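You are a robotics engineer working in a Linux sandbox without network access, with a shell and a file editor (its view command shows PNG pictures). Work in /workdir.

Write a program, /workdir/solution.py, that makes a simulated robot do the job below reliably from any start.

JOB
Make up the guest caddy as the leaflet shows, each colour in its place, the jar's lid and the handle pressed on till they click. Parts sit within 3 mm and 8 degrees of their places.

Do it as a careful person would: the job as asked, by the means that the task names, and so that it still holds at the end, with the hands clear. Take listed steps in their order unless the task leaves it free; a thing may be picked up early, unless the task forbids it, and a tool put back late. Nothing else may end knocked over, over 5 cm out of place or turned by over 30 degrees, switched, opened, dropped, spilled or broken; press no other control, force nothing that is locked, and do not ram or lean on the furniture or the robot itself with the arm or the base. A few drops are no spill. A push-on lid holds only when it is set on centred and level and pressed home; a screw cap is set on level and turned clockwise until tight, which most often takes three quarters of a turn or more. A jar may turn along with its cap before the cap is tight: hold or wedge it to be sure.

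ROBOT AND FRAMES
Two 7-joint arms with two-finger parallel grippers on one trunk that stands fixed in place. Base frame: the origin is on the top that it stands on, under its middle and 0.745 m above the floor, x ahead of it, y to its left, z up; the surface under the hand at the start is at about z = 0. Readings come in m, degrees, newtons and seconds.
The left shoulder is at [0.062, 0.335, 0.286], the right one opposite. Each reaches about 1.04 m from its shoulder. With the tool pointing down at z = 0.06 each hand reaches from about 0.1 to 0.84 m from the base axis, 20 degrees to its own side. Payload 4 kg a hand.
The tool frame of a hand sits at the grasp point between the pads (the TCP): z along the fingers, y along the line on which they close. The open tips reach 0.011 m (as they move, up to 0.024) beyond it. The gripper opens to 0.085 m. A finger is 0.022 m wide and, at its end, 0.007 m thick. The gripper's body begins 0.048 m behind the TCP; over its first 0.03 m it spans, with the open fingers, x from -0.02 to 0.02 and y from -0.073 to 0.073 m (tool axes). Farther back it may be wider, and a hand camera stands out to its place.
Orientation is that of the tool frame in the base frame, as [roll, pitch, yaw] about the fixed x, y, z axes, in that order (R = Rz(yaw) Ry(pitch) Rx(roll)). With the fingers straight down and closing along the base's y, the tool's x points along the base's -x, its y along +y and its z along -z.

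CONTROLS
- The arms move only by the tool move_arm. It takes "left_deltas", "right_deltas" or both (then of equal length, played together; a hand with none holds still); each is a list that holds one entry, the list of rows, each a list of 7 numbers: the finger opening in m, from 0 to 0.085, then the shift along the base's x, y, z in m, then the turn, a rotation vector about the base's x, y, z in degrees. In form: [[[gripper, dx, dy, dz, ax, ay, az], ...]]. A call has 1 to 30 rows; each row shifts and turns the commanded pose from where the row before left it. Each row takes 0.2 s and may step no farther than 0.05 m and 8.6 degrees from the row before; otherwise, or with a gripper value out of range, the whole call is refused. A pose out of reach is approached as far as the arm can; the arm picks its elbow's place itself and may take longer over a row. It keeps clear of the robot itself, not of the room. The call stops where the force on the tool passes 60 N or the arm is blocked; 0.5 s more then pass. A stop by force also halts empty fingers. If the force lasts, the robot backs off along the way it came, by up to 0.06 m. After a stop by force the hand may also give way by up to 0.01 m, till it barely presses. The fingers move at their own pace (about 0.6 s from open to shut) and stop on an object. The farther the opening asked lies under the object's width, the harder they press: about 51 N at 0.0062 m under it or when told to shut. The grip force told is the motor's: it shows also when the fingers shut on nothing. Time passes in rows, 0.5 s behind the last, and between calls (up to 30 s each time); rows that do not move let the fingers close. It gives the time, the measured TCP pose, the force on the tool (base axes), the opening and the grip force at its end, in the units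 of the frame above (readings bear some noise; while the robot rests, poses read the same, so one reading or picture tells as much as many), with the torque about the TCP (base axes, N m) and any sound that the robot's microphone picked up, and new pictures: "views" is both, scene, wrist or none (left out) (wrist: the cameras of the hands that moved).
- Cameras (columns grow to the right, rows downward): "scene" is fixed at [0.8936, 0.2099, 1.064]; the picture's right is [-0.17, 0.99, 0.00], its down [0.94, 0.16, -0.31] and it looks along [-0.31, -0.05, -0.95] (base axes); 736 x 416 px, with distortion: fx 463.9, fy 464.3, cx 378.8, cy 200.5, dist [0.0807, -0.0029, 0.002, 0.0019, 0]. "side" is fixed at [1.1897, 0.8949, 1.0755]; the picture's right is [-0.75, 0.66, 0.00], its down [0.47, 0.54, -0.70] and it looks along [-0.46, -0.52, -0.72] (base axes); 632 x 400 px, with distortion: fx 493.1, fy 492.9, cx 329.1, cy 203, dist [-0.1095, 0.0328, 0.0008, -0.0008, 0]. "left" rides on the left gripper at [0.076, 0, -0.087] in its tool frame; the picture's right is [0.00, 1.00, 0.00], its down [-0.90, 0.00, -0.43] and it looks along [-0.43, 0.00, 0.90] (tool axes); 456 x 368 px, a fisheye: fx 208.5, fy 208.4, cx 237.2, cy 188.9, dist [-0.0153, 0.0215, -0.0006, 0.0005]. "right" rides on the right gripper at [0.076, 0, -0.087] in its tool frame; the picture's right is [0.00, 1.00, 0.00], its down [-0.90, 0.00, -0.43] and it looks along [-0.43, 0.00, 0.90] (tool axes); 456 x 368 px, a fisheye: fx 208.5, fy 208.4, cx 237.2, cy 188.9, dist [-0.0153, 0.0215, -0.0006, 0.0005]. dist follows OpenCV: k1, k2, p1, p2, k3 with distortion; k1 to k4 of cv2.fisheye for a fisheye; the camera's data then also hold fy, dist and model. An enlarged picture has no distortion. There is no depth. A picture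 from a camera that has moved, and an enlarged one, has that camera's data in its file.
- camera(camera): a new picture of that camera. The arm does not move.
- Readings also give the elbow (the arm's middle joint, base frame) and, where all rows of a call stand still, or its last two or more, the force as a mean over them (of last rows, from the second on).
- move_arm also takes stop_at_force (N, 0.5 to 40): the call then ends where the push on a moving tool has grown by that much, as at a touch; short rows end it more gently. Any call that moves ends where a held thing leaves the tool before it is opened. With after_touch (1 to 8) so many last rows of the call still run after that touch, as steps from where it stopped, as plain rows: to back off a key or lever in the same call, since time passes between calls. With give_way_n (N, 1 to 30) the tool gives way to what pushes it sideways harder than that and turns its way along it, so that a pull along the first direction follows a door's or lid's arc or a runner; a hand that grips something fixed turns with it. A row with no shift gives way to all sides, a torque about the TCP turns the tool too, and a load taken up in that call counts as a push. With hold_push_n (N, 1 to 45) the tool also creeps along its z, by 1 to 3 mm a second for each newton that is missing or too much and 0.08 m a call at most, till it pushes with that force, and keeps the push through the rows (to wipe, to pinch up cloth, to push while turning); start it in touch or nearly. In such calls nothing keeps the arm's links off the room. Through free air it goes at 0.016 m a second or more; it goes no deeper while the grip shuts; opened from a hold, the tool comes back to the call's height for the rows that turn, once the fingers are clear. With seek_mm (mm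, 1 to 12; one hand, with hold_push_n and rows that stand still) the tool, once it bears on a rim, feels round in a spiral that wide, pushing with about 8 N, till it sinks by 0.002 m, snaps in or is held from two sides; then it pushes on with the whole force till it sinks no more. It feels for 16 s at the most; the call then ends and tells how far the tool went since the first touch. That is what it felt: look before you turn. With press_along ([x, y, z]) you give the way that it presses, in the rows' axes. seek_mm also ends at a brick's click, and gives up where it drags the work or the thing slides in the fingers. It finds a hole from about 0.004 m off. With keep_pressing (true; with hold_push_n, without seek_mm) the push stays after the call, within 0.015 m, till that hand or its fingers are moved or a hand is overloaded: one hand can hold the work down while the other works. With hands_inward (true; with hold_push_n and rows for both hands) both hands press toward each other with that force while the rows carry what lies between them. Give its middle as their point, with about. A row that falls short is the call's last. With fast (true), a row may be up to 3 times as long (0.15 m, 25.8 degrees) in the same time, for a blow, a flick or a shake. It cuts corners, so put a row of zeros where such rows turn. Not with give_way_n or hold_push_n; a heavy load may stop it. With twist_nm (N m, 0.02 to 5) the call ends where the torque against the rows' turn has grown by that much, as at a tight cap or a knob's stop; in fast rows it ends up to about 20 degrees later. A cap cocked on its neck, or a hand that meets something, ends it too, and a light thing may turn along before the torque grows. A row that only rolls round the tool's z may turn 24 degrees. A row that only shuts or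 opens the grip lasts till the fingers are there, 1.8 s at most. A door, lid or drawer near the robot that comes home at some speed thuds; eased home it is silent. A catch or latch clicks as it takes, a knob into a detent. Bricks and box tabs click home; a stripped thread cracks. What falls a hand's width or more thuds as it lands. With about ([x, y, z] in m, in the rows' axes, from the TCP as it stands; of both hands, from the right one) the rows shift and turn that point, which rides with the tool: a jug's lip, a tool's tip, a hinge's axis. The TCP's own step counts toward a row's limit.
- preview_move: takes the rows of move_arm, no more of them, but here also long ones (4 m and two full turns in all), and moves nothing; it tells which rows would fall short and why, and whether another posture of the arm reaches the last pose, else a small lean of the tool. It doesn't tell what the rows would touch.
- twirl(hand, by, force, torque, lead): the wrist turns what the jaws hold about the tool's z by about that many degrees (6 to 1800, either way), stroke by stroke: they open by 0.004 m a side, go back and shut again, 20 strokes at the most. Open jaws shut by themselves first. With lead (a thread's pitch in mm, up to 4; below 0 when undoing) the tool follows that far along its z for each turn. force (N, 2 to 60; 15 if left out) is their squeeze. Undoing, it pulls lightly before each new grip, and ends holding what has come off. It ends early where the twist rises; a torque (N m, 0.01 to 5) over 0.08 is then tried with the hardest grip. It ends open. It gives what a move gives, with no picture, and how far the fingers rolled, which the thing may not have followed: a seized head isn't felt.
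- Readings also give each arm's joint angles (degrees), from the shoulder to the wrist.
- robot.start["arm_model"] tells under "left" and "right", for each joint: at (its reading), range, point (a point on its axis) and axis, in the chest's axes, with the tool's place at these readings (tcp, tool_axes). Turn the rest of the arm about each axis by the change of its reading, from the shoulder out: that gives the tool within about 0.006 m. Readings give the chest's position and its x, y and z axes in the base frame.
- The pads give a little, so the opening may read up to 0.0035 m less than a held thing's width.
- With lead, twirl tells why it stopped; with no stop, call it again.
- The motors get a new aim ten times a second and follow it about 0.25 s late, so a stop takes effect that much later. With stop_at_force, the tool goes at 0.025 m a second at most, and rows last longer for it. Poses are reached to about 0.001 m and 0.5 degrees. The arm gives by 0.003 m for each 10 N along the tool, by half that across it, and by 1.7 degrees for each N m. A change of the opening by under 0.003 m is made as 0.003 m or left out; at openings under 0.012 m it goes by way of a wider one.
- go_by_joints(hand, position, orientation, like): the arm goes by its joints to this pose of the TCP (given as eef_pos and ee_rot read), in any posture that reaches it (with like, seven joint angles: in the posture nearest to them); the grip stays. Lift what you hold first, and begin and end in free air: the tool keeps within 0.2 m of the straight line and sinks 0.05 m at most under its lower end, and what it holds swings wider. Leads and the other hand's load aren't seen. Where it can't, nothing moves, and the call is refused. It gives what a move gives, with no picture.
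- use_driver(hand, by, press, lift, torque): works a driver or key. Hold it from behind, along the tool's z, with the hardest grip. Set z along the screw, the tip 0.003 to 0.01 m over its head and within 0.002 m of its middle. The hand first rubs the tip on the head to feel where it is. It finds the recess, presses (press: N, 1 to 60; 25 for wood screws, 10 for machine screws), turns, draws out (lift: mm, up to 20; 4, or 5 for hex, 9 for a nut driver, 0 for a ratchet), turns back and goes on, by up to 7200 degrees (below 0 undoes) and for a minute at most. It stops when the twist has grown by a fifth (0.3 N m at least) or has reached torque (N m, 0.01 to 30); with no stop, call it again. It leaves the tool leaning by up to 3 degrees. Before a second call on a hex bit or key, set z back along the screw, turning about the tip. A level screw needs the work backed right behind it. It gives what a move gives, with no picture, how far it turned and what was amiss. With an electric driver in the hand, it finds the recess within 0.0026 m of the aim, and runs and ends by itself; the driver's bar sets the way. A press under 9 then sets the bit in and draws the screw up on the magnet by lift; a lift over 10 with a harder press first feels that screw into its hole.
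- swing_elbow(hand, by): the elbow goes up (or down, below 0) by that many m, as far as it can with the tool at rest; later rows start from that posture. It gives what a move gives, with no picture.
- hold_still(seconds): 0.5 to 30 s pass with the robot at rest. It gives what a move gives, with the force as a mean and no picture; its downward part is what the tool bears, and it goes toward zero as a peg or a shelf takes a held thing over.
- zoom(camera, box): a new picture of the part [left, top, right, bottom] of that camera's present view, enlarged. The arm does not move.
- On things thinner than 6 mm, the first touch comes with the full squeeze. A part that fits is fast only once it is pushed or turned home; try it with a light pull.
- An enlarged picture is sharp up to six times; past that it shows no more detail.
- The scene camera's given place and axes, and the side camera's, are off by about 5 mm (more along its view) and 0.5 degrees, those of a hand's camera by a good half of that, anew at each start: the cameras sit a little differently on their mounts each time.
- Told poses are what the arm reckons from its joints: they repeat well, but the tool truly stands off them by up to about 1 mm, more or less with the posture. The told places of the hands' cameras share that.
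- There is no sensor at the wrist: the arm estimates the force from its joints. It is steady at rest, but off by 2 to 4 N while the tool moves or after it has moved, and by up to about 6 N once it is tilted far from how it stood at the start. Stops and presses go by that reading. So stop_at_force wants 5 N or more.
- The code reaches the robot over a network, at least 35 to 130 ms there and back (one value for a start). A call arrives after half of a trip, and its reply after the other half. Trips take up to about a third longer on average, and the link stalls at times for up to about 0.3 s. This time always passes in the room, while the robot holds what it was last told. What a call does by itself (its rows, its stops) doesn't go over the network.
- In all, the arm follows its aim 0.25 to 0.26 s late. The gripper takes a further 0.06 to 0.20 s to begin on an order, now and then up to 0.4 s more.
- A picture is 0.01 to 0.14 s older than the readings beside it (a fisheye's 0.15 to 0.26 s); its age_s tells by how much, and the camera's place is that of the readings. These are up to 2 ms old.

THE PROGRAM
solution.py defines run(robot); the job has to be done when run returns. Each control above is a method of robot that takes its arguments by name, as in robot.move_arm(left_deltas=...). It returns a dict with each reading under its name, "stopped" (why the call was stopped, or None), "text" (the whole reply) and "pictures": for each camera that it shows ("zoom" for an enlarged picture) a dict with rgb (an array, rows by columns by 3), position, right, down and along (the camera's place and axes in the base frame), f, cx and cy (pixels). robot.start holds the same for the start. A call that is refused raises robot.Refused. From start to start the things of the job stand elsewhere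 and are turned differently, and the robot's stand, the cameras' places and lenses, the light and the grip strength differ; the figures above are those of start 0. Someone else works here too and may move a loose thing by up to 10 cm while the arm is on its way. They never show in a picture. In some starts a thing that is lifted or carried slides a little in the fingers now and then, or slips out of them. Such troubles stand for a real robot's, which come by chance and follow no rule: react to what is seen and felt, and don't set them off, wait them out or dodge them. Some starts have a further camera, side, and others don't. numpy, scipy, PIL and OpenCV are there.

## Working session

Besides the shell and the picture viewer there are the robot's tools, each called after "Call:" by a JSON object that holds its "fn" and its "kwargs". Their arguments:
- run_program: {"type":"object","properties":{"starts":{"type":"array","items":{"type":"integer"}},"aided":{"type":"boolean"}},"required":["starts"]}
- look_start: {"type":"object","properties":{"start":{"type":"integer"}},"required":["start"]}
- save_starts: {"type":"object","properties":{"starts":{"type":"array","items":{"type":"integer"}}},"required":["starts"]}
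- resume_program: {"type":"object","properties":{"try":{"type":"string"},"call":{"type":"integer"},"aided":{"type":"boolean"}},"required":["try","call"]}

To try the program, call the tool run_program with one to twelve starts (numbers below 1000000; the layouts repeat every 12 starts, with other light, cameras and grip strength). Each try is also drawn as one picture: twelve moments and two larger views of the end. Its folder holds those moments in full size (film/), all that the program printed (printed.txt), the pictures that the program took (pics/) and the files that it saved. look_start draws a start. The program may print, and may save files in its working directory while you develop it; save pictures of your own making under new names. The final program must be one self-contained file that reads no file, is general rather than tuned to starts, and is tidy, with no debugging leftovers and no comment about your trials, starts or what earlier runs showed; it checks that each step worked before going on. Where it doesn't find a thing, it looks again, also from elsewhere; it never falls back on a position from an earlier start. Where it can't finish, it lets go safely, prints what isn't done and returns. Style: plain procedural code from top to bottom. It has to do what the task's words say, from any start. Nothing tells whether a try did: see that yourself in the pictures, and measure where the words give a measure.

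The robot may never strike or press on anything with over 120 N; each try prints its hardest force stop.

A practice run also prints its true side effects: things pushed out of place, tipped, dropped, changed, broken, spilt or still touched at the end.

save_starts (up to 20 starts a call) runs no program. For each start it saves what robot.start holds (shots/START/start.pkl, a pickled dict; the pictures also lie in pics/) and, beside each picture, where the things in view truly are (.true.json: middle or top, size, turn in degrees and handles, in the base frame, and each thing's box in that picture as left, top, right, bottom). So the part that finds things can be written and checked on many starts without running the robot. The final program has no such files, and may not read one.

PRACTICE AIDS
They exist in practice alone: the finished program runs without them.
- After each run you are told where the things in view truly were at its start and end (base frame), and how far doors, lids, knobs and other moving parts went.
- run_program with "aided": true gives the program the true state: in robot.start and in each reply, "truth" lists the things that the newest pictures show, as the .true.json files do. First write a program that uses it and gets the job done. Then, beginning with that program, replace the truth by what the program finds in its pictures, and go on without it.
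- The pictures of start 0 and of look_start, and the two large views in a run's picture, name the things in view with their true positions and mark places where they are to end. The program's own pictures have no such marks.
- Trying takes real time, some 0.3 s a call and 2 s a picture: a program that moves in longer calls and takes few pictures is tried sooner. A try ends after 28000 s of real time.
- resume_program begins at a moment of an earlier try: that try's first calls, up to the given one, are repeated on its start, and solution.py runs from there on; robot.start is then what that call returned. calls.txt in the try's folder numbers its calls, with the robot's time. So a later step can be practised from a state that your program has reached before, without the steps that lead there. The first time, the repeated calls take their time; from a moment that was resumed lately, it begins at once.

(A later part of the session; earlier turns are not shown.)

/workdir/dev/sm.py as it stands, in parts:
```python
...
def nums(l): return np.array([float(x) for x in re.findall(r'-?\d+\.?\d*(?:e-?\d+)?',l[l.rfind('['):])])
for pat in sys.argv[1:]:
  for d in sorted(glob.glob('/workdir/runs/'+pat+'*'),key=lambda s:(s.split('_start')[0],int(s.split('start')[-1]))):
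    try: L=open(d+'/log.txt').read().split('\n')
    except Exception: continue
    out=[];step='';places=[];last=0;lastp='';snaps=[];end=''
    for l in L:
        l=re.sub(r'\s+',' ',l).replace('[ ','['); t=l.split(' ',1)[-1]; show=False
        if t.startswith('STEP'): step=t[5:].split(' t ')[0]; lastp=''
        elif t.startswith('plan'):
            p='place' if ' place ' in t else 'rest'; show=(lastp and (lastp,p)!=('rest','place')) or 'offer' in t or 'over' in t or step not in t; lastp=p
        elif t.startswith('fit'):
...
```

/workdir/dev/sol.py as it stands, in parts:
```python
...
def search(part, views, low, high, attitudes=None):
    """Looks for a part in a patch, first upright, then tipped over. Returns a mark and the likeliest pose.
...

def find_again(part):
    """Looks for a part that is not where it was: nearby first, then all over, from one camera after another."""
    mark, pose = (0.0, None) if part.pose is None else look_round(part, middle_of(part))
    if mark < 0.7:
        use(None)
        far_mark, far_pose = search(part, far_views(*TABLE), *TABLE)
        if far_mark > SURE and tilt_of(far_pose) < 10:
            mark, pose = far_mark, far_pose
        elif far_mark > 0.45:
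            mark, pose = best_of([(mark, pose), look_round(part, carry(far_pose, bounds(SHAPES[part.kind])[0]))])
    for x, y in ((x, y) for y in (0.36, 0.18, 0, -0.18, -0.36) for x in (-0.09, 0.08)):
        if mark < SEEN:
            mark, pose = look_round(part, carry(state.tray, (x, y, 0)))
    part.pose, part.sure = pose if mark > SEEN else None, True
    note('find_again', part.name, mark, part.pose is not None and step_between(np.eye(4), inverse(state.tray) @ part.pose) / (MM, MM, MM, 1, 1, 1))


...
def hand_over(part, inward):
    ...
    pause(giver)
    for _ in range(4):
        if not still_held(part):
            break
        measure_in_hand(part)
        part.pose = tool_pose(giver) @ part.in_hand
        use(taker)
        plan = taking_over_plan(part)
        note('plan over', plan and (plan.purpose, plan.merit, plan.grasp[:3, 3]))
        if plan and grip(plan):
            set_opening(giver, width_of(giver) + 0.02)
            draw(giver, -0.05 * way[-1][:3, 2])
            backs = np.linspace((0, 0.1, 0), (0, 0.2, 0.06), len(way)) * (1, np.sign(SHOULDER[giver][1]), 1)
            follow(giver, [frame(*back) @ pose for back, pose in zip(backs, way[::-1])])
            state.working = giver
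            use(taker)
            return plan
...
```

Call:
{"fn": "run_program", "kwargs": {"starts": [1008,1009,1010,1011,1012,1013,1014,1015,1016,1017], "aided": true}}

```text
start 1008: the program ran to its end; ended at 2040 s after 1236 calls; force stops 0; side effects: none; picture: runs/029_start1008/film.png
truly, at the start (base frame, m): long divider middle [0.668, 0.21, 0.029], turned 90.0 degrees; short divider middle [0.605, -0.045, 0.029], turned 90.0 degrees; short divider middle [0.605, 0.465, 0.029], turned 90.0 degrees; bottle block middle [0.437, 0.005, 0.034], turned 90.0 degrees; bottle block middle [0.437, 0.415, 0.034], turned 90.0 degrees; toothbrush block middle [0.437, -0.095, 0.034], turned 90.0 degrees; soap dish middle [0.667, -0.11, 0.034], turned 174.0 degrees; lavender soap middle [0.665, -0.03, 0.023], turned 90.0 degrees; travel shampoo bottle middle [0.562, -0.194, 0.054], turned 146.0 degrees; travel conditioner bottle middle [0.688, 0.553, 0.054], turned 137.0 degrees; travel body wash bottle middle [0.644, -0.179, 0.054], turned -74.0 degrees; travel lotion bottle middle [0.492, -0.188, 0.054], turned -65.0 degrees; travel toothbrush middle [0.428, 0.554, 0.076], turned 90.0 degrees; travel toothbrush middle [0.478, 0.602, 0.076], turned 90.0 degrees; bath cap carton middle [0.437, 0.502, 0.047], turned 90.0 degrees; nail kit carton middle [0.522, 0.406, 0.047], turned 90.0 degrees
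truly, at the end (base frame, m): long divider middle [0.545, 0.21, 0.035], turned 90.0 degrees; short divider middle [0.545, 0.177, 0.035], turned 180.0 degrees; short divider middle [0.545, 0.243, 0.035], turned 0.0 degrees; bottle block middle [0.512, 0.132, 0.04], turned 91.0 degrees; bottle block middle [0.512, 0.288, 0.04], turned 90.0 degrees; toothbrush block middle [0.511, 0.21, 0.04], turned 90.0 degrees; soap dish middle [0.58, 0.132, 0.04], turned -90.0 degrees; lavender soap middle [0.579, 0.131, 0.067], turned 91.0 degrees; travel shampoo bottle middle [0.513, 0.111, 0.06], turned 146.0 degrees; travel conditioner bottle middle [0.512, 0.151, 0.06], turned -170.0 degrees; travel body wash bottle middle [0.512, 0.268, 0.06], turned -72.0 degrees; travel lotion bottle middle [0.513, 0.309, 0.06], turned -66.0 degrees; travel toothbrush middle [0.514, 0.195, 0.082], turned 90.0 degrees; travel toothbrush middle [0.513, 0.225, 0.082], turned 91.0 degrees; bath cap carton middle [0.579, 0.268, 0.053], turned 90.0 degrees; nail kit carton middle [0.579, 0.309, 0.053], turned 90.0 degrees

start 1009: the program ran to its end; ended at 1662 s after 1102 calls; force stops 0; side effects: none; picture: runs/029_start1009/film.png
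truly, at the start (base frame, m): long divider middle [0.668, 0.21, 0.029], turned 90.0 degrees; short divider middle [0.605, -0.045, 0.029], turned 90.0 degrees; short divider middle [0.605, 0.465, 0.029], turned 90.0 degrees; bottle block middle [0.528, 0.003, 0.034], turned 28.0 degrees; bottle block middle [0.437, 0.415, 0.034], turned 90.0 degrees; toothbrush block middle [0.521, -0.177, 0.034], turned 138.0 degrees; soap dish middle [0.625, -0.183, 0.034], turned -145.0 degrees; lavender soap middle [0.668, -0.016, 0.023], turned 37.0 degrees; travel shampoo bottle middle [0.652, -0.09, 0.054], turned 173.0 degrees; travel conditioner bottle middle [0.438, 0.595, 0.054], turned 166.0 degrees; travel body wash bottle middle [0.45, -0.119, 0.054], turned 58.0 degrees; travel lotion bottle middle [0.567, -0.076, 0.054], turned -40.0 degrees; travel toothbrush middle [0.428, 0.554, 0.076], turned 90.0 degrees; travel toothbrush middle [0.478, 0.602, 0.076], turned 90.0 degrees; bath cap carton middle [0.437, 0.502, 0.047], turned 90.0 degrees; nail kit carton middle [0.522, 0.406, 0.047], turned 90.0 degrees
truly, at the end (base frame, m): long divider middle [0.546, 0.21, 0.035], turned 90.0 degrees; short divider middle [0.545, 0.178, 0.035], turned 180.0 degrees; short divider middle [0.545, 0.243, 0.035], turned 0.0 degrees; bottle block middle [0.512, 0.132, 0.04], turned 90.0 degrees; bottle block middle [0.512, 0.288, 0.04], turned 90.0 degrees; toothbrush block middle [0.511, 0.211, 0.04], turned 91.0 degrees; soap dish middle [0.58, 0.132, 0.04], turned -89.0 degrees; lavender soap middle [0.577, 0.132, 0.067], turned 91.0 degrees; travel shampoo bottle middle [0.512, 0.112, 0.06], turned 176.0 degrees; travel conditioner bottle middle [0.511, 0.152, 0.06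], turned 42.0 degrees; travel body wash bottle middle [0.512, 0.267, 0.06], turned 56.0 degrees; travel lotion bottle middle [0.512, 0.308, 0.06], turned -40.0 degrees; travel toothbrush middle [0.514, 0.196, 0.082], turned 90.0 degrees; travel toothbrush middle [0.514, 0.226, 0.082], turned 90.0 degrees; bath cap carton middle [0.579, 0.266, 0.053], turned 90.0 degrees; nail kit carton middle [0.579, 0.309, 0.053], turned 90.0 degrees

start 1010: the program ran to its end; ended at 1412 s after 888 calls; force stops 0; side effects: guest orange carton broken; picture: runs/029_start1010/film.png
truly, at the start (base frame, m): long divider middle [0.55, -0.041, 0.029], turned 45.0 degrees; short divider middle [0.325, -0.177, 0.029], turned 45.0 degrees; short divider middle [0.686, 0.184, 0.029], turned 45.0 degrees; bottle block middle [0.242, -0.023, 0.034], turned 45.0 degrees; bottle block middle [0.572, 0.325, 0.034], turned 59.0 degrees; toothbrush block middle [0.171, -0.093, 0.034], turned 45.0 degrees; soap dish middle [0.295, -0.09, 0.034], turned 45.0 degrees; lavender soap middle [0.356, -0.235, 0.023], turned 93.0 degrees; travel shampoo bottle middle [0.316, -0.298, 0.054], turned 28.0 degrees; travel conditioner bottle middle [0.771, 0.259, 0.054], turned -121.0 degrees; travel body wash bottle middle [0.188, -0.163, 0.054], turned 76.0 degrees; travel lotion bottle middle [0.267, -0.177, 0.054], turned -179.0 degrees; travel toothbrush middle [0.624, 0.372, 0.076], turned 45.0 degrees; travel toothbrush middle [0.693, 0.371, 0.076], turned 45.0 degrees; bath cap carton middle [0.784, 0.175, 0.047], turned -132.0 degrees; nail kit carton middle [0.585, 0.201, 0.047], turned 45.0 degrees
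truly, at the end (base frame, m): long divider middle [0.463, 0.046, 0.035], turned 45.0 degrees; short divider middle [0.44, 0.023, 0.035], turned -45.0 degrees; short divider middle [0.487, 0.069, 0.035], turned 135.0 degrees; bottle block middle [0.384, 0.013, 0.04], turned 45.0 degrees; bottle block middle [0.495, 0.124, 0.04], turned 45.0 degrees; toothbrush block middle [0.439, 0.069, 0.04], turned 45.0 degrees; soap dish middle [0.432, -0.034, 0.04], turned 45.0 degrees; lavender soap middle [0.432, -0.033, 0.067], turned 45.0 degrees; travel shampoo bottle middle [0.37, -0.002, 0.06], turned 27.0 degrees; travel conditioner bottle middle [0.399, 0.027, 0.06], turned -116.0 degrees; travel body wash bottle middle [0.481, 0.11, 0.06], turned 73.0 degrees; travel lotion bottle middle [0.509, 0.139, 0.06], turned 178.0 degrees; travel toothbrush middle [0.431, 0.057, 0.082], turned 45.0 degrees; travel toothbrush middle [0.458, 0.017, 0.067], turned 18.0 degrees; bath cap carton middle [0.529, 0.064, 0.053], turned -135.0 degrees; nail kit carton middle [0.557, 0.092, 0.053], turned 45.0 degrees
FAILED there is no way to take the red toothbrush
FAILED there is no way to take the handle

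start 1011: the program ran to its end; ended at 1813 s after 1113 calls; force stops 0; side effects: none; picture: runs/029_start1011/film.png
truly, at the start (base frame, m): long divider middle [0.668, 0.21, 0.029], turned 90.0 degrees; short divider middle [0.605, -0.045, 0.029], turned 90.0 degrees; short divider middle [0.605, 0.465, 0.029], turned 90.0 degrees; bottle block middle [0.437, 0.005, 0.034], turned 90.0 degrees; bottle block middle [0.437, 0.415, 0.034], turned 90.0 degrees; toothbrush block middle [0.437, -0.095, 0.034], turned 90.0 degrees; soap dish middle [0.539, -0.016, 0.034], turned 1.0 degrees; lavender soap middle [0.667, -0.11, 0.023], turned 110.0 degrees; travel shampoo bottle middle [0.547, -0.142, 0.054], turned -136.0 degrees; travel conditioner bottle middle [0.595, 0.607, 0.054], turned -160.0 degrees; travel body wash bottle middle [0.461, -0.181, 0.054], turned 178.0 degrees; travel lotion bottle middle [0.617, -0.183, 0.054], turned 138.0 degrees; travel toothbrush middle [0.428, 0.554, 0.076], turned 90.0 degrees; travel toothbrush middle [0.478, 0.602, 0.076], turned 90.0 degrees; bath cap carton middle [0.437, 0.502, 0.047], turned 90.0 degrees; nail kit carton middle [0.658, 0.401, 0.047], turned -69.0 degrees
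truly, at the end (base frame, m): long divider middle [0.546, 0.21, 0.035], turned 90.0 degrees; short divider middle [0.546, 0.176, 0.035], turned 180.0 degrees; short divider middle [0.546, 0.243, 0.035], turned -180.0 degrees; bottle block middle [0.513, 0.132, 0.04], turned 91.0 degrees; bottle block middle [0.512, 0.288, 0.04], turned 91.0 degrees; toothbrush block middle [0.511, 0.21, 0.04], turned 91.0 degrees; soap dish middle [0.581, 0.131, 0.04], turned 90.0 degrees; lavender soap middle [0.582, 0.132, 0.067], turned 90.0 degrees; travel shampoo bottle middle [0.513, 0.111, 0.06], turned -137.0 degrees; travel conditioner bottle middle [0.513, 0.151, 0.06], turned -162.0 degrees; travel body wash bottle middle [0.513, 0.267, 0.06], turned 177.0 degrees; travel lotion bottle middle [0.512, 0.308, 0.06], turned 137.0 degrees; travel toothbrush middle [0.437, 0.18, 0.018], turned -14.0 degrees; travel toothbrush middle [0.514, 0.226, 0.082], turned 90.0 degrees; bath cap carton middle [0.58, 0.266, 0.053], turned 90.0 degrees; nail kit carton middle [0.579, 0.308, 0.053], turned -90.0 degrees
FAILED there is no way to take the teal toothbrush

start 1012: the program ran to its end; ended at 1772 s after 1113 calls; force stops 0; side effects: none; picture: runs/029_start1012/film.png
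truly, at the start (base frame, m): long divider middle [0.668, 0.21, 0.029], turned 90.0 degrees; short divider middle [0.605, -0.045, 0.029], turned 90.0 degrees; short divider middle [0.605, 0.465, 0.029], turned 90.0 degrees; bottle block middle [0.437, 0.005, 0.034], turned 90.0 degrees; bottle block middle [0.437, 0.415, 0.034], turned 90.0 degrees; toothbrush block middle [0.537, -0.102, 0.034], turned -94.0 degrees; soap dish middle [0.522, -0.005, 0.034], turned 90.0 degrees; lavender soap middle [0.676, -0.089, 0.023], turned -129.0 degrees; travel shampoo bottle middle [0.673, -0.013, 0.054], turned 43.0 degrees; travel conditioner bottle middle [0.548, 0.567, 0.054], turned -172.0 degrees; travel body wash bottle middle [0.595, -0.17, 0.054], turned 135.0 degrees; travel lotion bottle middle [0.472, -0.165, 0.054], turned 118.0 degrees; travel toothbrush middle [0.428, 0.554, 0.076], turned 90.0 degrees; travel toothbrush middle [0.478, 0.602, 0.076], turned 90.0 degrees; bath cap carton middle [0.437, 0.502, 0.047], turned 90.0 degrees; nail kit carton middle [0.65, 0.439, 0.047], turned 6.0 degrees
truly, at the end (base frame, m): long divider middle [0.545, 0.21, 0.035], turned 90.0 degrees; short divider middle [0.545, 0.178, 0.035], turned -180.0 degrees; short divider middle [0.546, 0.243, 0.035], turned -180.0 degrees; bottle block middle [0.512, 0.131, 0.04], turned 90.0 degrees; bottle block middle [0.512, 0.288, 0.04], turned 91.0 degrees; toothbrush block middle [0.511, 0.211, 0.04], turned -90.0 degrees; soap dish middle [0.58, 0.132, 0.04], turned 90.0 degrees; lavender soap middle [0.582, 0.132, 0.067], turned -90.0 degrees; travel shampoo bottle middle [0.512, 0.111, 0.06], turned 49.0 degrees; travel conditioner bottle middle [0.513, 0.152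, 0.06], turned -172.0 degrees; travel body wash bottle middle [0.513, 0.268, 0.06], turned 139.0 degrees; travel lotion bottle middle [0.512, 0.309, 0.06], turned 117.0 degrees; travel toothbrush middle [0.514, 0.195, 0.082], turned 90.0 degrees; travel toothbrush middle [0.514, 0.226, 0.082], turned 89.0 degrees; bath cap carton middle [0.579, 0.268, 0.053], turned 90.0 degrees; nail kit carton middle [0.579, 0.31, 0.053], turned 90.0 degrees

start 1013: the program ran to its end; ended at 1258 s after 793 calls; force stops 0; side effects: none; picture: runs/029_start1013/film.png
truly, at the start (base frame, m): long divider middle [0.585, -0.076, 0.029], turned 45.0 degrees; short divider middle [0.361, -0.212, 0.029], turned 45.0 degrees; short divider middle [0.721, 0.148, 0.029], turned 45.0 degrees; bottle block middle [0.277, -0.058, 0.034], turned 45.0 degrees; bottle block middle [0.567, 0.232, 0.034], turned 45.0 degrees; toothbrush block middle [0.206, -0.129, 0.034], turned 45.0 degrees; soap dish middle [0.33, -0.125, 0.034], turned 45.0 degrees; lavender soap middle [0.4, -0.29, 0.023], turned -113.0 degrees; travel shampoo bottle middle [0.272, -0.254, 0.054], turned -49.0 degrees; travel conditioner bottle middle [0.702, 0.289, 0.054], turned 145.0 degrees; travel body wash bottle middle [0.195, -0.201, 0.054], turned -110.0 degrees; travel lotion bottle middle [0.329, -0.322, 0.054], turned 169.0 degrees; travel toothbrush middle [0.659, 0.337, 0.076], turned 45.0 degrees; travel toothbrush middle [0.728, 0.335, 0.076], turned 45.0 degrees; bath cap carton middle [0.629, 0.293, 0.047], turned 45.0 degrees; nail kit carton middle [0.621, 0.165, 0.047], turned 45.0 degrees
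truly, at the end (base frame, m): long divider middle [0.499, 0.011, 0.035], turned 45.0 degrees; short divider middle [0.475, -0.013, 0.035], turned -45.0 degrees; short divider middle [0.522, 0.034, 0.035], turned -45.0 degrees; bottle block middle [0.419, -0.021, 0.04], turned 45.0 degrees; bottle block middle [0.531, 0.089, 0.04], turned 46.0 degrees; toothbrush block middle [0.475, 0.035, 0.04], turned 45.0 degrees; soap dish middle [0.468, -0.069, 0.04], turned 45.0 degrees; lavender soap middle [0.467, -0.068, 0.067], turned -135.0 degrees; travel shampoo bottle middle [0.405, -0.036, 0.06], turned -49.0 degrees; travel conditioner bottle middle [0.434, -0.006, 0.06], turned 146.0 degrees; travel body wash bottle middle [0.516, 0.074, 0.06], turned -108.0 degrees; travel lotion bottle middle [0.545, 0.103, 0.06], turned 177.0 degrees; travel toothbrush middle [0.466, 0.022, 0.082], turned 44.0 degrees; travel toothbrush middle [0.488, 0.044, 0.082], turned 44.0 degrees; bath cap carton middle [0.564, 0.028, 0.053], turned 45.0 degrees; nail kit carton middle [0.593, 0.057, 0.053], turned 45.0 degrees

start 1014: the program ran to its end; ended at 2751 s after 1995 calls; force stops 0; side effects: none; picture: runs/029_start1014/film.png
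truly, at the start (base frame, m): long divider middle [0.55, -0.041, 0.029], turned 45.0 degrees; short divider middle [0.325, -0.177, 0.029], turned 45.0 degrees; short divider middle [0.686, 0.184, 0.029], turned 45.0 degrees; bottle block middle [0.242, -0.023, 0.034], turned 45.0 degrees; bottle block middle [0.532, 0.267, 0.034], turned 45.0 degrees; toothbrush block middle [0.171, -0.093, 0.034], turned 45.0 degrees; soap dish middle [0.295, -0.09, 0.034], turned 45.0 degrees; lavender soap middle [0.378, -0.209, 0.023], turned 45.0 degrees; travel shampoo bottle middle [0.161, -0.168, 0.054], turned 1.0 degrees; travel conditioner bottle middle [0.73, 0.327, 0.054], turned -147.0 degrees; travel body wash bottle middle [0.318, -0.236, 0.054], turned 119.0 degrees; travel lotion bottle middle [0.231, -0.127, 0.054], turned 11.0 degrees; travel toothbrush middle [0.624, 0.372, 0.076], turned 45.0 degrees; travel toothbrush middle [0.693, 0.371, 0.076], turned 45.0 degrees; bath cap carton middle [0.593, 0.329, 0.047], turned 45.0 degrees; nail kit carton middle [0.694, 0.12, 0.047], turned -46.0 degrees
truly, at the end (base frame, m): long divider middle [0.464, 0.046, 0.035], turned 45.0 degrees; short divider middle [0.441, 0.022, 0.035], turned -45.0 degrees; short divider middle [0.487, 0.069, 0.035], turned -45.0 degrees; bottle block middle [0.242, -0.023, 0.034], turned 45.0 degrees; bottle block middle [0.497, 0.125, 0.04], turned 45.0 degrees; toothbrush block middle [0.599, 0.222, 0.034], turned 45.0 degrees; soap dish middle [0.295, -0.09, 0.034], turned 45.0 degrees; lavender soap middle [0.378, -0.209, 0.023], turned 45.0 degrees; travel shampoo bottle middle [0.159, -0.169, 0.054], turned 3.0 degrees; travel conditioner bottle middle [0.73, 0.327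, 0.054], turned -147.0 degrees; travel body wash bottle middle [0.318, -0.236, 0.054], turned 119.0 degrees; travel lotion bottle middle [0.513, 0.14, 0.06], turned -124.0 degrees; travel toothbrush middle [0.624, 0.372, 0.076], turned 45.0 degrees; travel toothbrush middle [0.693, 0.37, 0.076], turned 45.0 degrees; bath cap carton middle [0.528, 0.063, 0.053], turned 45.0 degrees; nail kit carton middle [0.557, 0.092, 0.053], turned -135.0 degrees
FAILED there is no way to take the left bottle block
FAILED the toothbrush block does not go into its place
FAILED the soap dish does not go into its place
FAILED the blue bottle does not go into its place

start 1015: the program ran to its end; ended at 1616 s after 1040 calls; force stops 0; side effects: none; picture: runs/029_start1015/film.png
truly, at the start (base frame, m): long divider middle [0.668, 0.21, 0.029], turned 90.0 degrees; short divider middle [0.605, -0.045, 0.029], turned 90.0 degrees; short divider middle [0.605, 0.465, 0.029], turned 90.0 degrees; bottle block middle [0.437, 0.005, 0.034], turned 90.0 degrees; bottle block middle [0.437, 0.415, 0.034], turned 90.0 degrees; toothbrush block middle [0.602, -0.171, 0.034], turned -110.0 degrees; soap dish middle [0.522, -0.005, 0.034], turned 90.0 degrees; lavender soap middle [0.66, -0.083, 0.023], turned 73.0 degrees; travel shampoo bottle middle [0.52, -0.185, 0.054], turned 163.0 degrees; travel conditioner bottle middle [0.555, 0.579, 0.054], turned 122.0 degrees; travel body wash bottle middle [0.479, -0.119, 0.054], turned 125.0 degrees; travel lotion bottle middle [0.525, -0.095, 0.054], turned 90.0 degrees; travel toothbrush middle [0.428, 0.554, 0.076], turned 90.0 degrees; travel toothbrush middle [0.478, 0.602, 0.076], turned 90.0 degrees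; bath cap carton middle [0.516, 0.402, 0.047], turned 130.0 degrees; nail kit carton middle [0.671, 0.527, 0.047], turned -114.0 degrees
truly, at the end (base frame, m): long divider middle [0.513, 0.21, 0.035], turned 90.0 degrees; short divider middle [0.513, 0.177, 0.035], turned 180.0 degrees; short divider middle [0.513, 0.243, 0.035], turned 0.0 degrees; bottle block middle [0.481, 0.132, 0.04], turned 90.0 degrees; bottle block middle [0.48, 0.287, 0.04], turned 90.0 degrees; toothbrush block middle [0.481, 0.21, 0.04], turned -90.0 degrees; soap dish middle [0.545, 0.131, 0.04], turned 90.0 degrees; lavender soap middle [0.543, 0.131, 0.067], turned 90.0 degrees; travel shampoo bottle middle [0.48, 0.112, 0.06], turned 169.0 degrees; travel conditioner bottle middle [0.48, 0.152, 0.06], turned 124.0 degrees; travel body wash bottle middle [0.48, 0.266, 0.06], turned 125.0 degrees; travel lotion bottle middle [0.48, 0.308, 0.06], turned 77.0 degrees; travel toothbrush middle [0.484, 0.196, 0.082], turned 123.0 degrees; travel toothbrush middle [0.485, 0.224, 0.082], turned 79.0 degrees; bath cap carton middle [0.544, 0.268, 0.053], turned 90.0 degrees; nail kit carton middle [0.544, 0.31, 0.053], turned -90.0 degrees
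FAILED there is no way to take the jar
FAILED there is no way to take the handle

start 1016: the program ran to its end; ended at 2144 s after 1308 calls; force stops 0; side effects: guest jar on the floor; picture: runs/029_start1016/film.png
truly, at the start (base frame, m): long divider middle [0.668, 0.21, 0.029], turned 90.0 degrees; short divider middle [0.605, -0.045, 0.029], turned 90.0 degrees; short divider middle [0.605, 0.465, 0.029], turned 90.0 degrees; bottle block middle [0.437, 0.005, 0.034], turned 90.0 degrees; bottle block middle [0.437, 0.415, 0.034], turned 90.0 degrees; toothbrush block middle [0.457, -0.091, 0.034], turned -88.0 degrees; soap dish middle [0.522, -0.005, 0.034], turned 90.0 degrees; lavender soap middle [0.528, -0.18, 0.023], turned 149.0 degrees; travel shampoo bottle middle [0.687, -0.146, 0.054], turned -48.0 degrees; travel conditioner bottle middle [0.566, 0.595, 0.054], turned -85.0 degrees; travel body wash bottle middle [0.408, -0.153, 0.054], turned 125.0 degrees; travel lotion bottle middle [0.652, -0.095, 0.054], turned 178.0 degrees; travel toothbrush middle [0.428, 0.554, 0.076], turned 90.0 degrees; travel toothbrush middle [0.478, 0.602, 0.076], turned 90.0 degrees; bath cap carton middle [0.437, 0.502, 0.047], turned 90.0 degrees; nail kit carton middle [0.56, 0.429, 0.047], turned -179.0 degrees
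truly, at the end (base frame, m): long divider middle [0.544, 0.21, 0.035], turned 90.0 degrees; short divider middle [0.544, 0.177, 0.035], turned 180.0 degrees; short divider middle [0.544, 0.243, 0.035], turned 0.0 degrees; bottle block middle [0.51, 0.132, 0.04], turned 91.0 degrees; bottle block middle [0.511, 0.289, 0.04], turned 91.0 degrees; toothbrush block middle [0.51, 0.21, 0.04], turned -91.0 degrees; soap dish middle [0.577, 0.132, 0.04], turned 91.0 degrees; lavender soap middle [0.576, 0.132, 0.067], turned 90.0 degrees; travel shampoo bottle middle [0.511, 0.111, 0.06], turned -49.0 degrees; travel conditioner bottle middle [0.509, 0.153, 0.06], turned -86.0 degrees; travel body wash bottle middle [0.511, 0.268, 0.06], turned 129.0 degrees; travel lotion bottle middle [0.511, 0.309, 0.06], turned 177.0 degrees; travel toothbrush middle [0.513, 0.195, 0.082], turned 91.0 degrees; travel toothbrush middle [0.513, 0.225, 0.082], turned 89.0 degrees; bath cap carton middle [0.578, 0.268, 0.053], turned 90.0 degrees; nail kit carton middle [0.578, 0.309, 0.053], turned 90.0 degrees
FAILED there is no way to take the jar

start 1017: the program ran to its end; ended at 272 s after 153 calls; force stops 0; side effects: none; picture: runs/029_start1017/film.png
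truly, at the start (base frame, m): long divider middle [0.668, 0.21, 0.029], turned 90.0 degrees; short divider middle [0.605, -0.045, 0.029], turned 90.0 degrees; short divider middle [0.605, 0.465, 0.029], turned 90.0 degrees; bottle block middle [0.437, 0.005, 0.034], turned 90.0 degrees; bottle block middle [0.437, 0.415, 0.034], turned 90.0 degrees; toothbrush block middle [0.46, -0.09, 0.034], turned -1.0 degrees; soap dish middle [0.522, -0.005, 0.034], turned 90.0 degrees; lavender soap middle [0.67, -0.085, 0.023], turned -88.0 degrees; travel shampoo bottle middle [0.513, -0.171, 0.054], turned 9.0 degrees; travel conditioner bottle middle [0.619, 0.601, 0.054], turned -84.0 degrees; travel body wash bottle middle [0.362, -0.166, 0.014], turned -88.0 degrees; travel lotion bottle middle [0.613, -0.147, 0.054], turned -30.0 degrees; travel toothbrush middle [0.428, 0.554, 0.076], turned 90.0 degrees; travel toothbrush middle [0.478, 0.602, 0.076], turned 90.0 degrees; bath cap carton middle [0.65, 0.538, 0.047], turned 171.0 degrees; nail kit carton middle [0.665, 0.388, 0.047], turned 92.0 degrees
truly, at the end (base frame, m): long divider middle [0.546, 0.21, 0.035], turned 90.0 degrees; short divider middle [0.621, -0.034, 0.023], turned 90.0 degrees; short divider middle [0.605, 0.465, 0.029], turned 90.0 degrees; bottle block middle [0.437, 0.005, 0.034], turned 90.0 degrees; bottle block middle [0.437, 0.415, 0.034], turned 90.0 degrees; toothbrush block middle [0.46, -0.09, 0.034], turned -1.0 degrees; soap dish middle [0.522, -0.005, 0.034], turned 90.0 degrees; lavender soap middle [0.67, -0.085, 0.023], turned -88.0 degrees; travel shampoo bottle middle [0.513, -0.171, 0.054], turned 9.0 degrees; travel conditioner bottle middle [0.619, 0.601, 0.054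], turned -84.0 degrees; travel body wash bottle middle [0.362, -0.166, 0.014], turned -88.0 degrees; travel lotion bottle middle [0.613, -0.147, 0.054], turned -30.0 degrees; travel toothbrush middle [0.428, 0.554, 0.076], turned 90.0 degrees; travel toothbrush middle [0.478, 0.602, 0.076], turned 90.0 degrees; bath cap carton middle [0.65, 0.538, 0.047], turned 171.0 degrees; nail kit carton middle [0.665, 0.388, 0.047], turned 92.0 degrees
FAILED there is no way to take the left short divider
Stopped: there is no way to take the left short divider
Not done: left short divider, right short divider, left bottle block, right bottle block, toothbrush block, soap dish, green bottle, yellow bottle, blue bottle, pink bottle, teal toothbrush, red toothbrush, jar, soap, jar's lid, orange carton, white carton, handle
```

```bash
cd /workdir; cat > dev/st.py <<'E'
import sys,re,glob,os
# st.py RUN [step-name regex]: story of the steps in which something was lost or failed
for d in sorted(glob.glob('/workdir/runs/'+sys.argv[1]+'*')):
    steps=[]; cur=['',[]]
    for l in open(d+'/log.txt'):
        l=re.sub(r'\s+',' ',l).replace('[ ','[').replace('np.float64',''); t=l.split(' ',1)[-1]
        if t.startswith('STEP'): cur=[t[5:].split(' t ')[0],[]]; steps.append(cur)
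        else: cur[1].append(l)
    print('==',d.split('/')[-1])
    for name,L in steps:
        if len(sys.argv)>2:
            if re.search(sys.argv[2],name):
                print(' *',name)
                for l in L:
                    if not re.search(os.environ.get('X',r'\] (search|mould|press|dump|grip|over) |look_round'),l): print('   ',re.sub(r'(\.\d)\d+(?=[ \]])',r'\1',l)[:150] if ' plan ' not in l and ' fit ' not in l else l[:130])
            continue
        if not any(re.search('LOST|FAILED|find_again',l) for l in L): continue
        out=[]
        for l in L:
            t=l.split(' ',1)[-1]; w=t.split()
            if t.startswith('LOST'): out.append('LOST@'+','.join(str(round(float(x))) for x in t[t.find('[')+1:].split()[:3]))
            elif t.startswith('plan over'): out.append('over:'+(w[2].strip("(',") if w[2]!='None' else 'None'))
            elif t.startswith('plan'):
                n=' '.join(w[1:-5]); out.append((n+':' if n!=name else '')+w[-5][:2]+w[-4][0]+str(round(float(w[-3])*1e3)))
            elif t.startswith('find_again'):
                m=re.match(r'find_again (.*?) ([\d.]+) (.*)',t); out.append(f"F({m[1] if m[1]!=name else ''}{float(m[2]):.2f})")
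            elif t.startswith('TRUE'):
                m=re.search(r"tilt (\S+) \('tilt', (\d+), 'miss', array\(\[(.*)\]",t)
                if m: out[-1]+=f"t{m[2]}/{m[1]}e{max(abs(float(x)) for x in m[3].split(',')):.0f}"
            elif t.startswith('FAILED'): out.append('FAILED')
            elif t.startswith('PLACE'): out.append('ok')
        print('  ',name+':',' '.join(out)[:420])
E
python3 dev/st.py 029
```

```text
== 029_start1008
   right bottle block: pll58 LOST@-108,204,40 F(1.02)t0/0e1 pll58 LOST@-33,80,62 F(0.95)t180/0e1 rel58 rel58 pll58 ok
   toothbrush block: pll58 LOST@-82,-200,97 F(1.02)t0/0e1 pll58 ok
   soap dish: rer82 pll82 F(1.00)t0/0e1 pll82 LOST@-77,-202,40 F(1.00)t0/0e2 pll82 ok
   yellow bottle: pll27 LOST@-14,-15,80 F(0.85)t110/112e1 rel28 LOST@55,38,88 F(0.90)t112/112e0 rel28 rel27 pll27 ok
   blue bottle: rer27 pll27 LOST@-11,-175,60 F(0.88)t1/0e0 pll27 ok
   teal toothbrush: pll9 LOST@-80,176,100 F(0.89)t69/68e1 white carton:rel55 rel10 ofr10 over:place ok
   orange carton: pll55 LOST@33,58,98 F(0.97)t1/0e0 ok
   handle: pll18 LOST@-121,-1,41 F(0.88) pll18 ok
== 029_start1009
   toothbrush block: pll58 LOST@-26,-314,115 F(0.99)t0/0e1 rer58 pll58 ok
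   yellow bottle: pll27 LOST@-84,238,119 F(0.91)t91/90e1 white carton:rel55 rel28 rel27 pll27 ok
   orange carton: pll55 LOST@34,58,103 F(1.01)t49/49e1 rel40 pll55 LOST@-30,219,40 F(1.01)t0/0e1 pll55 ok
   white carton: pll55 pll55 LOST@-49,-201,41 F(1.02)t0/0e1 pll55 ok
   handle: pll18 LOST@-99,0,61 F(0.86) pll18 LOST@-124,0,41 F(0.91) pll18 ok
== 029_start1010
   long divider: plr6 LOST@124,1,41 F(1.00)t0/0e1 plr6 ok
   right short divider: pll6 LOST@60,255,41 F(1.00)t0/0e0 pll6 ok
   right bottle block: pll58 LOST@-119,274,130 F(1.02)t0/0e0 pll58 ok
   yellow bottle: rel27 pll27 LOST@-9,-201,40 F(0.96)t0/0e1 pll27 ok
   red toothbrush: pll9 LOST@-33,14,71 F(0.93)t90/90e1 FAILED
   orange carton: rel40 LOST@-17,-106,121 F(0.97)t90/90e0 rer40 plr55 ok
   handle: pll18 LOST@-50,-2,121 F(0.73) FAILED
== 029_start1011
   long divider: pll6 LOST@0,0,62 F(0.99)t93/90e1 ofr34 F(1.00)t85/90e1 ofl34 over:place ok
   right short divider: pll6 LOST@3,48,70 F(0.98)t7/6e2 pll6 ok
   left bottle block: pll58 LOST@-109,-205,41 F(1.01)t0/0e1 pll58 ok
   green bottle: plr27 LOST@-18,-215,50 F(0.93)t0/0e0 plr27 ok
   teal toothbrush: pll9 LOST@-38,9,99 F(0.89)t86/87e3 FAILED
   red toothbrush: pll9 LOST@-70,392,41 F(0.90)t1/0e2 pll9 ok
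   orange carton: pll55 LOST@-5,121,120 F(0.96)t90/90e1 rel55 rer55 pll55 ok
   handle: pll18 LOST@-123,0,40 F(0.89) pll18 LOST@-104,0,61 F(0.86) pll18 ok
== 029_start1012
   long divider: pll6 LOST@123,-1,40 F(1.00)t0/0e2 pll6 ok
   left short divider: pll6 LOST@31,-153,71 F(0.93)t94/94e2 ofr34 over:rest pll6 ok
   left bottle block: pll58 LOST@-108,-206,41 F(0.97)t0/0e1 pll58 LOST@-95,-184,161 F(1.00)t0/0e2 pll58 ok
   soap dish: pll82 LOST@-4,-170,80 F(1.02)t0/0e2 pll82 ok
   green bottle: rel27 LOST@127,-224,40 F(0.99)t0/0e2 rel27 pll27 ok
   blue bottle: rer27 LOST@48,-382,40 F(0.99)t0/0e1 rer27 pll27 ok
   teal toothbrush: pll9 LOST@-120,344,40 F(0.94)t1/0e2 pll9 ok
   soap: rer40 LOST@130,-300,41 F(1.02)t0/0e1 rer40 pll62 ok
   jar's lid: pll55 LOST@120,318,39 F(0.97) pll55 ok
   handle: pll18 LOST@-123,-1,41 F(0.88) pll18 ok
== 029_start1013
   green bottle: pll27 LOST@-7,-212,51 F(0.96)t0/0e0 plr27 ok
   pink bottle: rel27 LOST@115,-355,41 F(0.95)t0/0e1 rer27 pll27 ok
== 029_start1014
   left bottle block: pll58 F(0.88)t46/0e24 FAILED
   toothbrush block: rel58 F(0.91)t0/0e0 rel58 F(0.87)t0/0e0 rel58 F(0.87)t0/0e0 rel58 F(0.93)t0/0e0 rel58 F(0.92)t0/0e0 rel58 F(0.91)t0/0e0 rel58 F(0.92)t0/0e1 rel58 F(0.90)t0/0e0 rel58 F(0.89)t0/0e0 rel58 F(0.91)t0/0e1 rel58 F(0.90)t0/0e1 rel58 F(0.89)t0/0e1 rel58 F(0.89)t0/0e1 rel58 FAILED
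   soap dish: F(toothbrush block0.87)t0/0e1 pll58 F(1.02)t0/0e2 pll58 F(1.02)t0/0e3 pll58 F(1.02)t0/0e2 pll58 F(1.01)t0/0e2 pll58 F(1.02)t0/0e1 pll58 F(1.01)t0/0e2 pll58 F(1.02)t0/0e2 pll58 F(1.02)t0/0e2 pll58 F(1.01)t0/0e2 pll58 F(1.01)t0/0e2 pll58 F(1.00)t0/0e2 pll58 F(1.01)t0/0e2 pll58 F(1.02)t0/0e2 pll58 FAILED
   blue bottle: F(soap dish1.00)t0/0e2 pll27 F(0.95)t0/0e1 pll27 F(0.96)t0/0e1 pll27 F(0.95)t0/0e1 pll27 F(0.95)t0/0e1 pll27 F(0.94)t0/0e1 pll27 F(0.95)t0/0e1 pll27 F(0.94)t0/0e1 pll27 F(0.96)t0/0e1 pll27 F(0.97)t0/0e1 pll27 F(0.91)t0/0e1 pll27 F(0.96)t0/0e1 pll27 F(0.96)t0/0e1 pll27 F(0.94)t0/0e1 pll27 FAILED
   pink bottle: F(blue bottle0.95)t0/0e1 pll27 F(0.95)t0/0e2 pll27 LOST@-40,-215,75 F(0.91)t90/90e1 rel22 F(0.92)t91/90e1 rel22 F(0.91)t90/90e1 toothbrush block:rel58 rel28 rer27 pll27 ok
   handle: pll18 LOST@-124,-1,41 F(0.89) pll18 ok
== 029_start1015
   toothbrush block: rer58 pll58 LOST@-86,-255,113 F(0.98)t0/0e1 pll58 ok
   blue bottle: pll27 LOST@-66,-328,40 F(0.96)t0/0e2 pll27 ok
   jar: pll56 LOST@5,137,122 F(0.65) FAILED
   handle: pll18 LOST@-123,0,40 F(0.87) pll18 F(0.89) ofr8 ofr8 over:place pll18 pll18 LOST@-123,0,40 F(0.79) FAILED
== 029_start1016
   toothbrush block: pll58 LOST@-88,-302,65 F(0.97)t1/0e1 pll58 ok
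   soap dish: pll82 LOST@-24,-215,40 F(1.01)t1/0e2 pll82 ok
   teal toothbrush: pll9 LOST@-120,344,41 F(0.96)t0/0e1 pll9 LOST@-85,200,101 F(0.90)t91/90e2 rel10 ofr10 over:place over:place over:place over:place ofr10 over:place over:place over:place over:place ofr10 over:place over:place over:place over:place ofr10 LOST@-133,-72,233 F(0.93)t90/90e1 ofr10 over:place ok
   jar: pll56 LOST@64,117,80 F(0.62) FAILED
   orange carton: pll55 LOST@8,100,121 F(0.96)t28/28e1 pll55 ok
   white carton: pll55 LOST@26,147,80 F(0.98)t89/90e1 rel55 pll55 ok
   handle: pll18 LOST@-124,-2,40 F(0.85) pll18 ok
== 029_start1017
   left short divider: pll6 LOST@51,-225,74 F(0.94)t122/122e1 FAILED
```

```bash
cd /workdir && grep -E "trued" runs/029_start1014/log.txt | cut -c1-120; python3 dev/st.py 029_start1014 "left bottle block|toothbrush block" | head -40; python3 dev/st.py 029_start1014 "soap dish" | head -22
```

```text
[26] trued right [ 2.34 -0.93 10.34] [ 0.18  0.12 -0.15] 2.0682 [np.float64(0.9), np.float64(0.93), np.float64(0.89), np
[53] trued left [1.94 0.34 3.6 ] [-0.13  0.19  0.15] 0.7204 [np.float64(0.89), np.float64(0.93), np.float64(0.87), np.fl
== 029_start1014
 * left bottle block
    [207] plan left bottle block place left 0.058 0.071 15.3059 
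    [217] fit 24 grip bottle block 1.0 [-0.04 -0.24 -0.25 -0.34 -0.09 -0.43] 
    [217] fit 25 grip bottle block 0.68 [-15.6 0.16 0.24 -0.42 -0.02 -1.93] 
    [242] find_again left bottle block 0.8 [-104.4 -185.2 24.8 21.6 -43.0 -54.8] 
    [242] TRUE left bottle block [-106.8 -205.3 21.9] tilt 0 ('tilt', 46, 'miss', array([5.3, 24.1, 18.1])) 
    [242] FAILED left bottle block there is no way to take the left bottle block 
 * toothbrush block
    [280] plan toothbrush block rest left 0.058 0.071 14.7836 
    [290] fit 31 grip brush block 0.95 [0.32 0.09 -0.28 -0.05 -0.04 -0.03] 
    [290] fit 32 grip brush block 0.8 [-0.21 0.05 -0.07 0.21 0. -0.07] 
    [306] find_again toothbrush block 0.9 [-107.6 -305.3 -0.2 -0.0 -0.1 0.0] 
    [306] TRUE toothbrush block [-107.7 -304.7 21.7] tilt 0 ('tilt', 0, 'miss', array([-0.4, -0.4, -0.1])) 
    [306] plan toothbrush block rest left 0.058 0.071 14.7843 
    [314] fit 33 grip brush block 0.94 [0.05 -0.02 -0.2 0.01 -0.11 -0.06] 
    [314] fit 34 grip brush block 0.81 [-0.2 -0.01 -0.07 0.18 -0.06 -0.14] 
    [330] find_again toothbrush block 0.8 [-107.7 -305.1 -0.1 -0.1 -0.1 0. ] 
    [330] TRUE toothbrush block [-107.7 -304.7 21.7] tilt 0 ('tilt', 0, 'miss', array([-0.3, -0.2, -0. ])) 
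    [330] plan toothbrush block rest left 0.058 0.071 14.7837 
    [338] fit 35 grip brush block 0.9 [-0.38 -0.29 -0.53 0.06 -0.04 0.06] 
    [338] fit 36 grip brush block 0.79 [-0.11 0.08 0.04 0.18 -0.07 -0.35] 
    [354] find_again toothbrush block 0.8 [-107.7 -305.0 -0.2 -0.0 -0.1 -0.0] 
    [354] TRUE toothbrush block [-107.7 -304.7 21.7] tilt 0 ('tilt', 0, 'miss', array([-0.2, -0.1, -0. ])) 
    [354] plan toothbrush block rest left 0.058 0.071 14.7839 
    [362] fit 37 grip brush block 0.91 [0.11 -0.81 -0.4 -0.03 -0.04 0.08] 
    [362] fit 38 grip brush block 0.81 [-0.08 -0.07 0.08 0.06 -0.07 -0.21] 
    [378] find_again toothbrush block 0.9 [-107.5 -305.4 -0.1 -0.0 -0.2 -0.0] 
    [378] TRUE toothbrush block [-107.7 -304.7 21.7] tilt 0 ('tilt', 0, 'miss', array([-0.4, -0.5, -0. ])) 
    [378] plan toothbrush block rest left 0.058 0.071 14.7835 
    [386] fit 39 grip brush block 0.88 [-0.11 -0.4 -0.7 -0.02 -0.07 0.14] 
    [386] fit 40 grip brush block 0.75 [-0.07 -0.07 0.11 0.04 -0.04 -0.23] 
    [386] fit 41 grip brush block 0.84 [0.27 0.51 0. 0. -0. 0.06] 
    [402] find_again toothbrush block 0.9 [-107.5 -305.2 -0.1 -0.0 -0.2 -0.0] 
    [402] TRUE toothbrush block [-107.7 -304.7 21.7] tilt 0 ('tilt', 0, 'miss', array([-0.3, -0.4, -0. ])) 
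    [402] plan toothbrush block rest left 0.058 0.071 14.7832 
    [410] fit 42 grip brush block 0.88 [-0.36 -0.39 -0.97 -0. -0.03 0.05] 
    [410] fit 43 grip brush block 0.75 [-0.02 -0.07 0.04 0.06 -0.08 -0.19] 
    [410] fit 44 grip brush block 0.84 [0.3 0.63 0. 0. -0. 0.03] 
    [426] find_again toothbrush block 0.9 [-107.4 -305.1 -0.1 -0.0 -0.2 -0.0] 
== 029_start1014
 * soap dish
    [618] find_again toothbrush block 0.8 [-106.9 -305.1 -0.1 0.1 -0.3 -0.0] 
    [618] TRUE toothbrush block [-107.7 -304.7 21.7] tilt 0 ('tilt', 0, 'miss', array([0.1, -0.7, 0. ])) 
    [618] plan soap dish place left 0.058 0.071 14.3037 
    [628] fit 67 grip dish 1.0 [0.71 0.56 2.04 -0.06 -0.04 0.07] 
    [646] find_again soap dish 1.0 [-21.9 -214.8 2.0 -0.0 0.0 -0.0] 
    [646] TRUE soap dish [-22.3 -214.7 21.7] tilt 0 ('tilt', 0, 'miss', array([0.2, -0.3, 2.3])) 
    [646] plan soap dish place left 0.058 0.071 14.3064 
    [656] fit 68 grip dish 1.0 [-0.32 -0.16 0.45 0.02 0.02 0.03] 
    [672] find_again soap dish 1.0 [-22.0 -215.0 2.5 0.0 0.0 0.0] 
    [672] TRUE soap dish [-22.3 -214.7 21.7] tilt 0 ('tilt', 0, 'miss', array([-0. , -0.4, 2.8])) 
    [672] plan soap dish place left 0.058 0.071 14.3066 
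    [682] fit 69 grip dish 0.99 [0.1 0.39 -0.2 0.07 -0.05 0.01] 
    [698] find_again soap dish 1.0 [-22.0 -214.7 2.0 0.2 0.3 -0.0] 
    [698] TRUE soap dish [-22.3 -214.7 21.7] tilt 0 ('tilt', 0, 'miss', array([0.2, -0.4, 2.3])) 
    [698] plan soap dish place left 0.058 0.071 14.3039 
    [708] fit 70 grip dish 0.99 [0.21 0.25 0.06 0.24 0.1 -0.02] 
    [724] find_again soap dish 1.0 [-21.8 -214.7 1.6 0.1 -0.0 -0.1] 
    [724] TRUE soap dish [-22.3 -214.7 21.7] tilt 0 ('tilt', 0, 'miss', array([0.3, -0.3, 1.9])) 
    [724] plan soap dish place left 0.058 0.071 14.3056 
    [734] fit 71 grip dish 0.99 [0.02 0.28 -0.02 0.09 -0. 0.02] 
```

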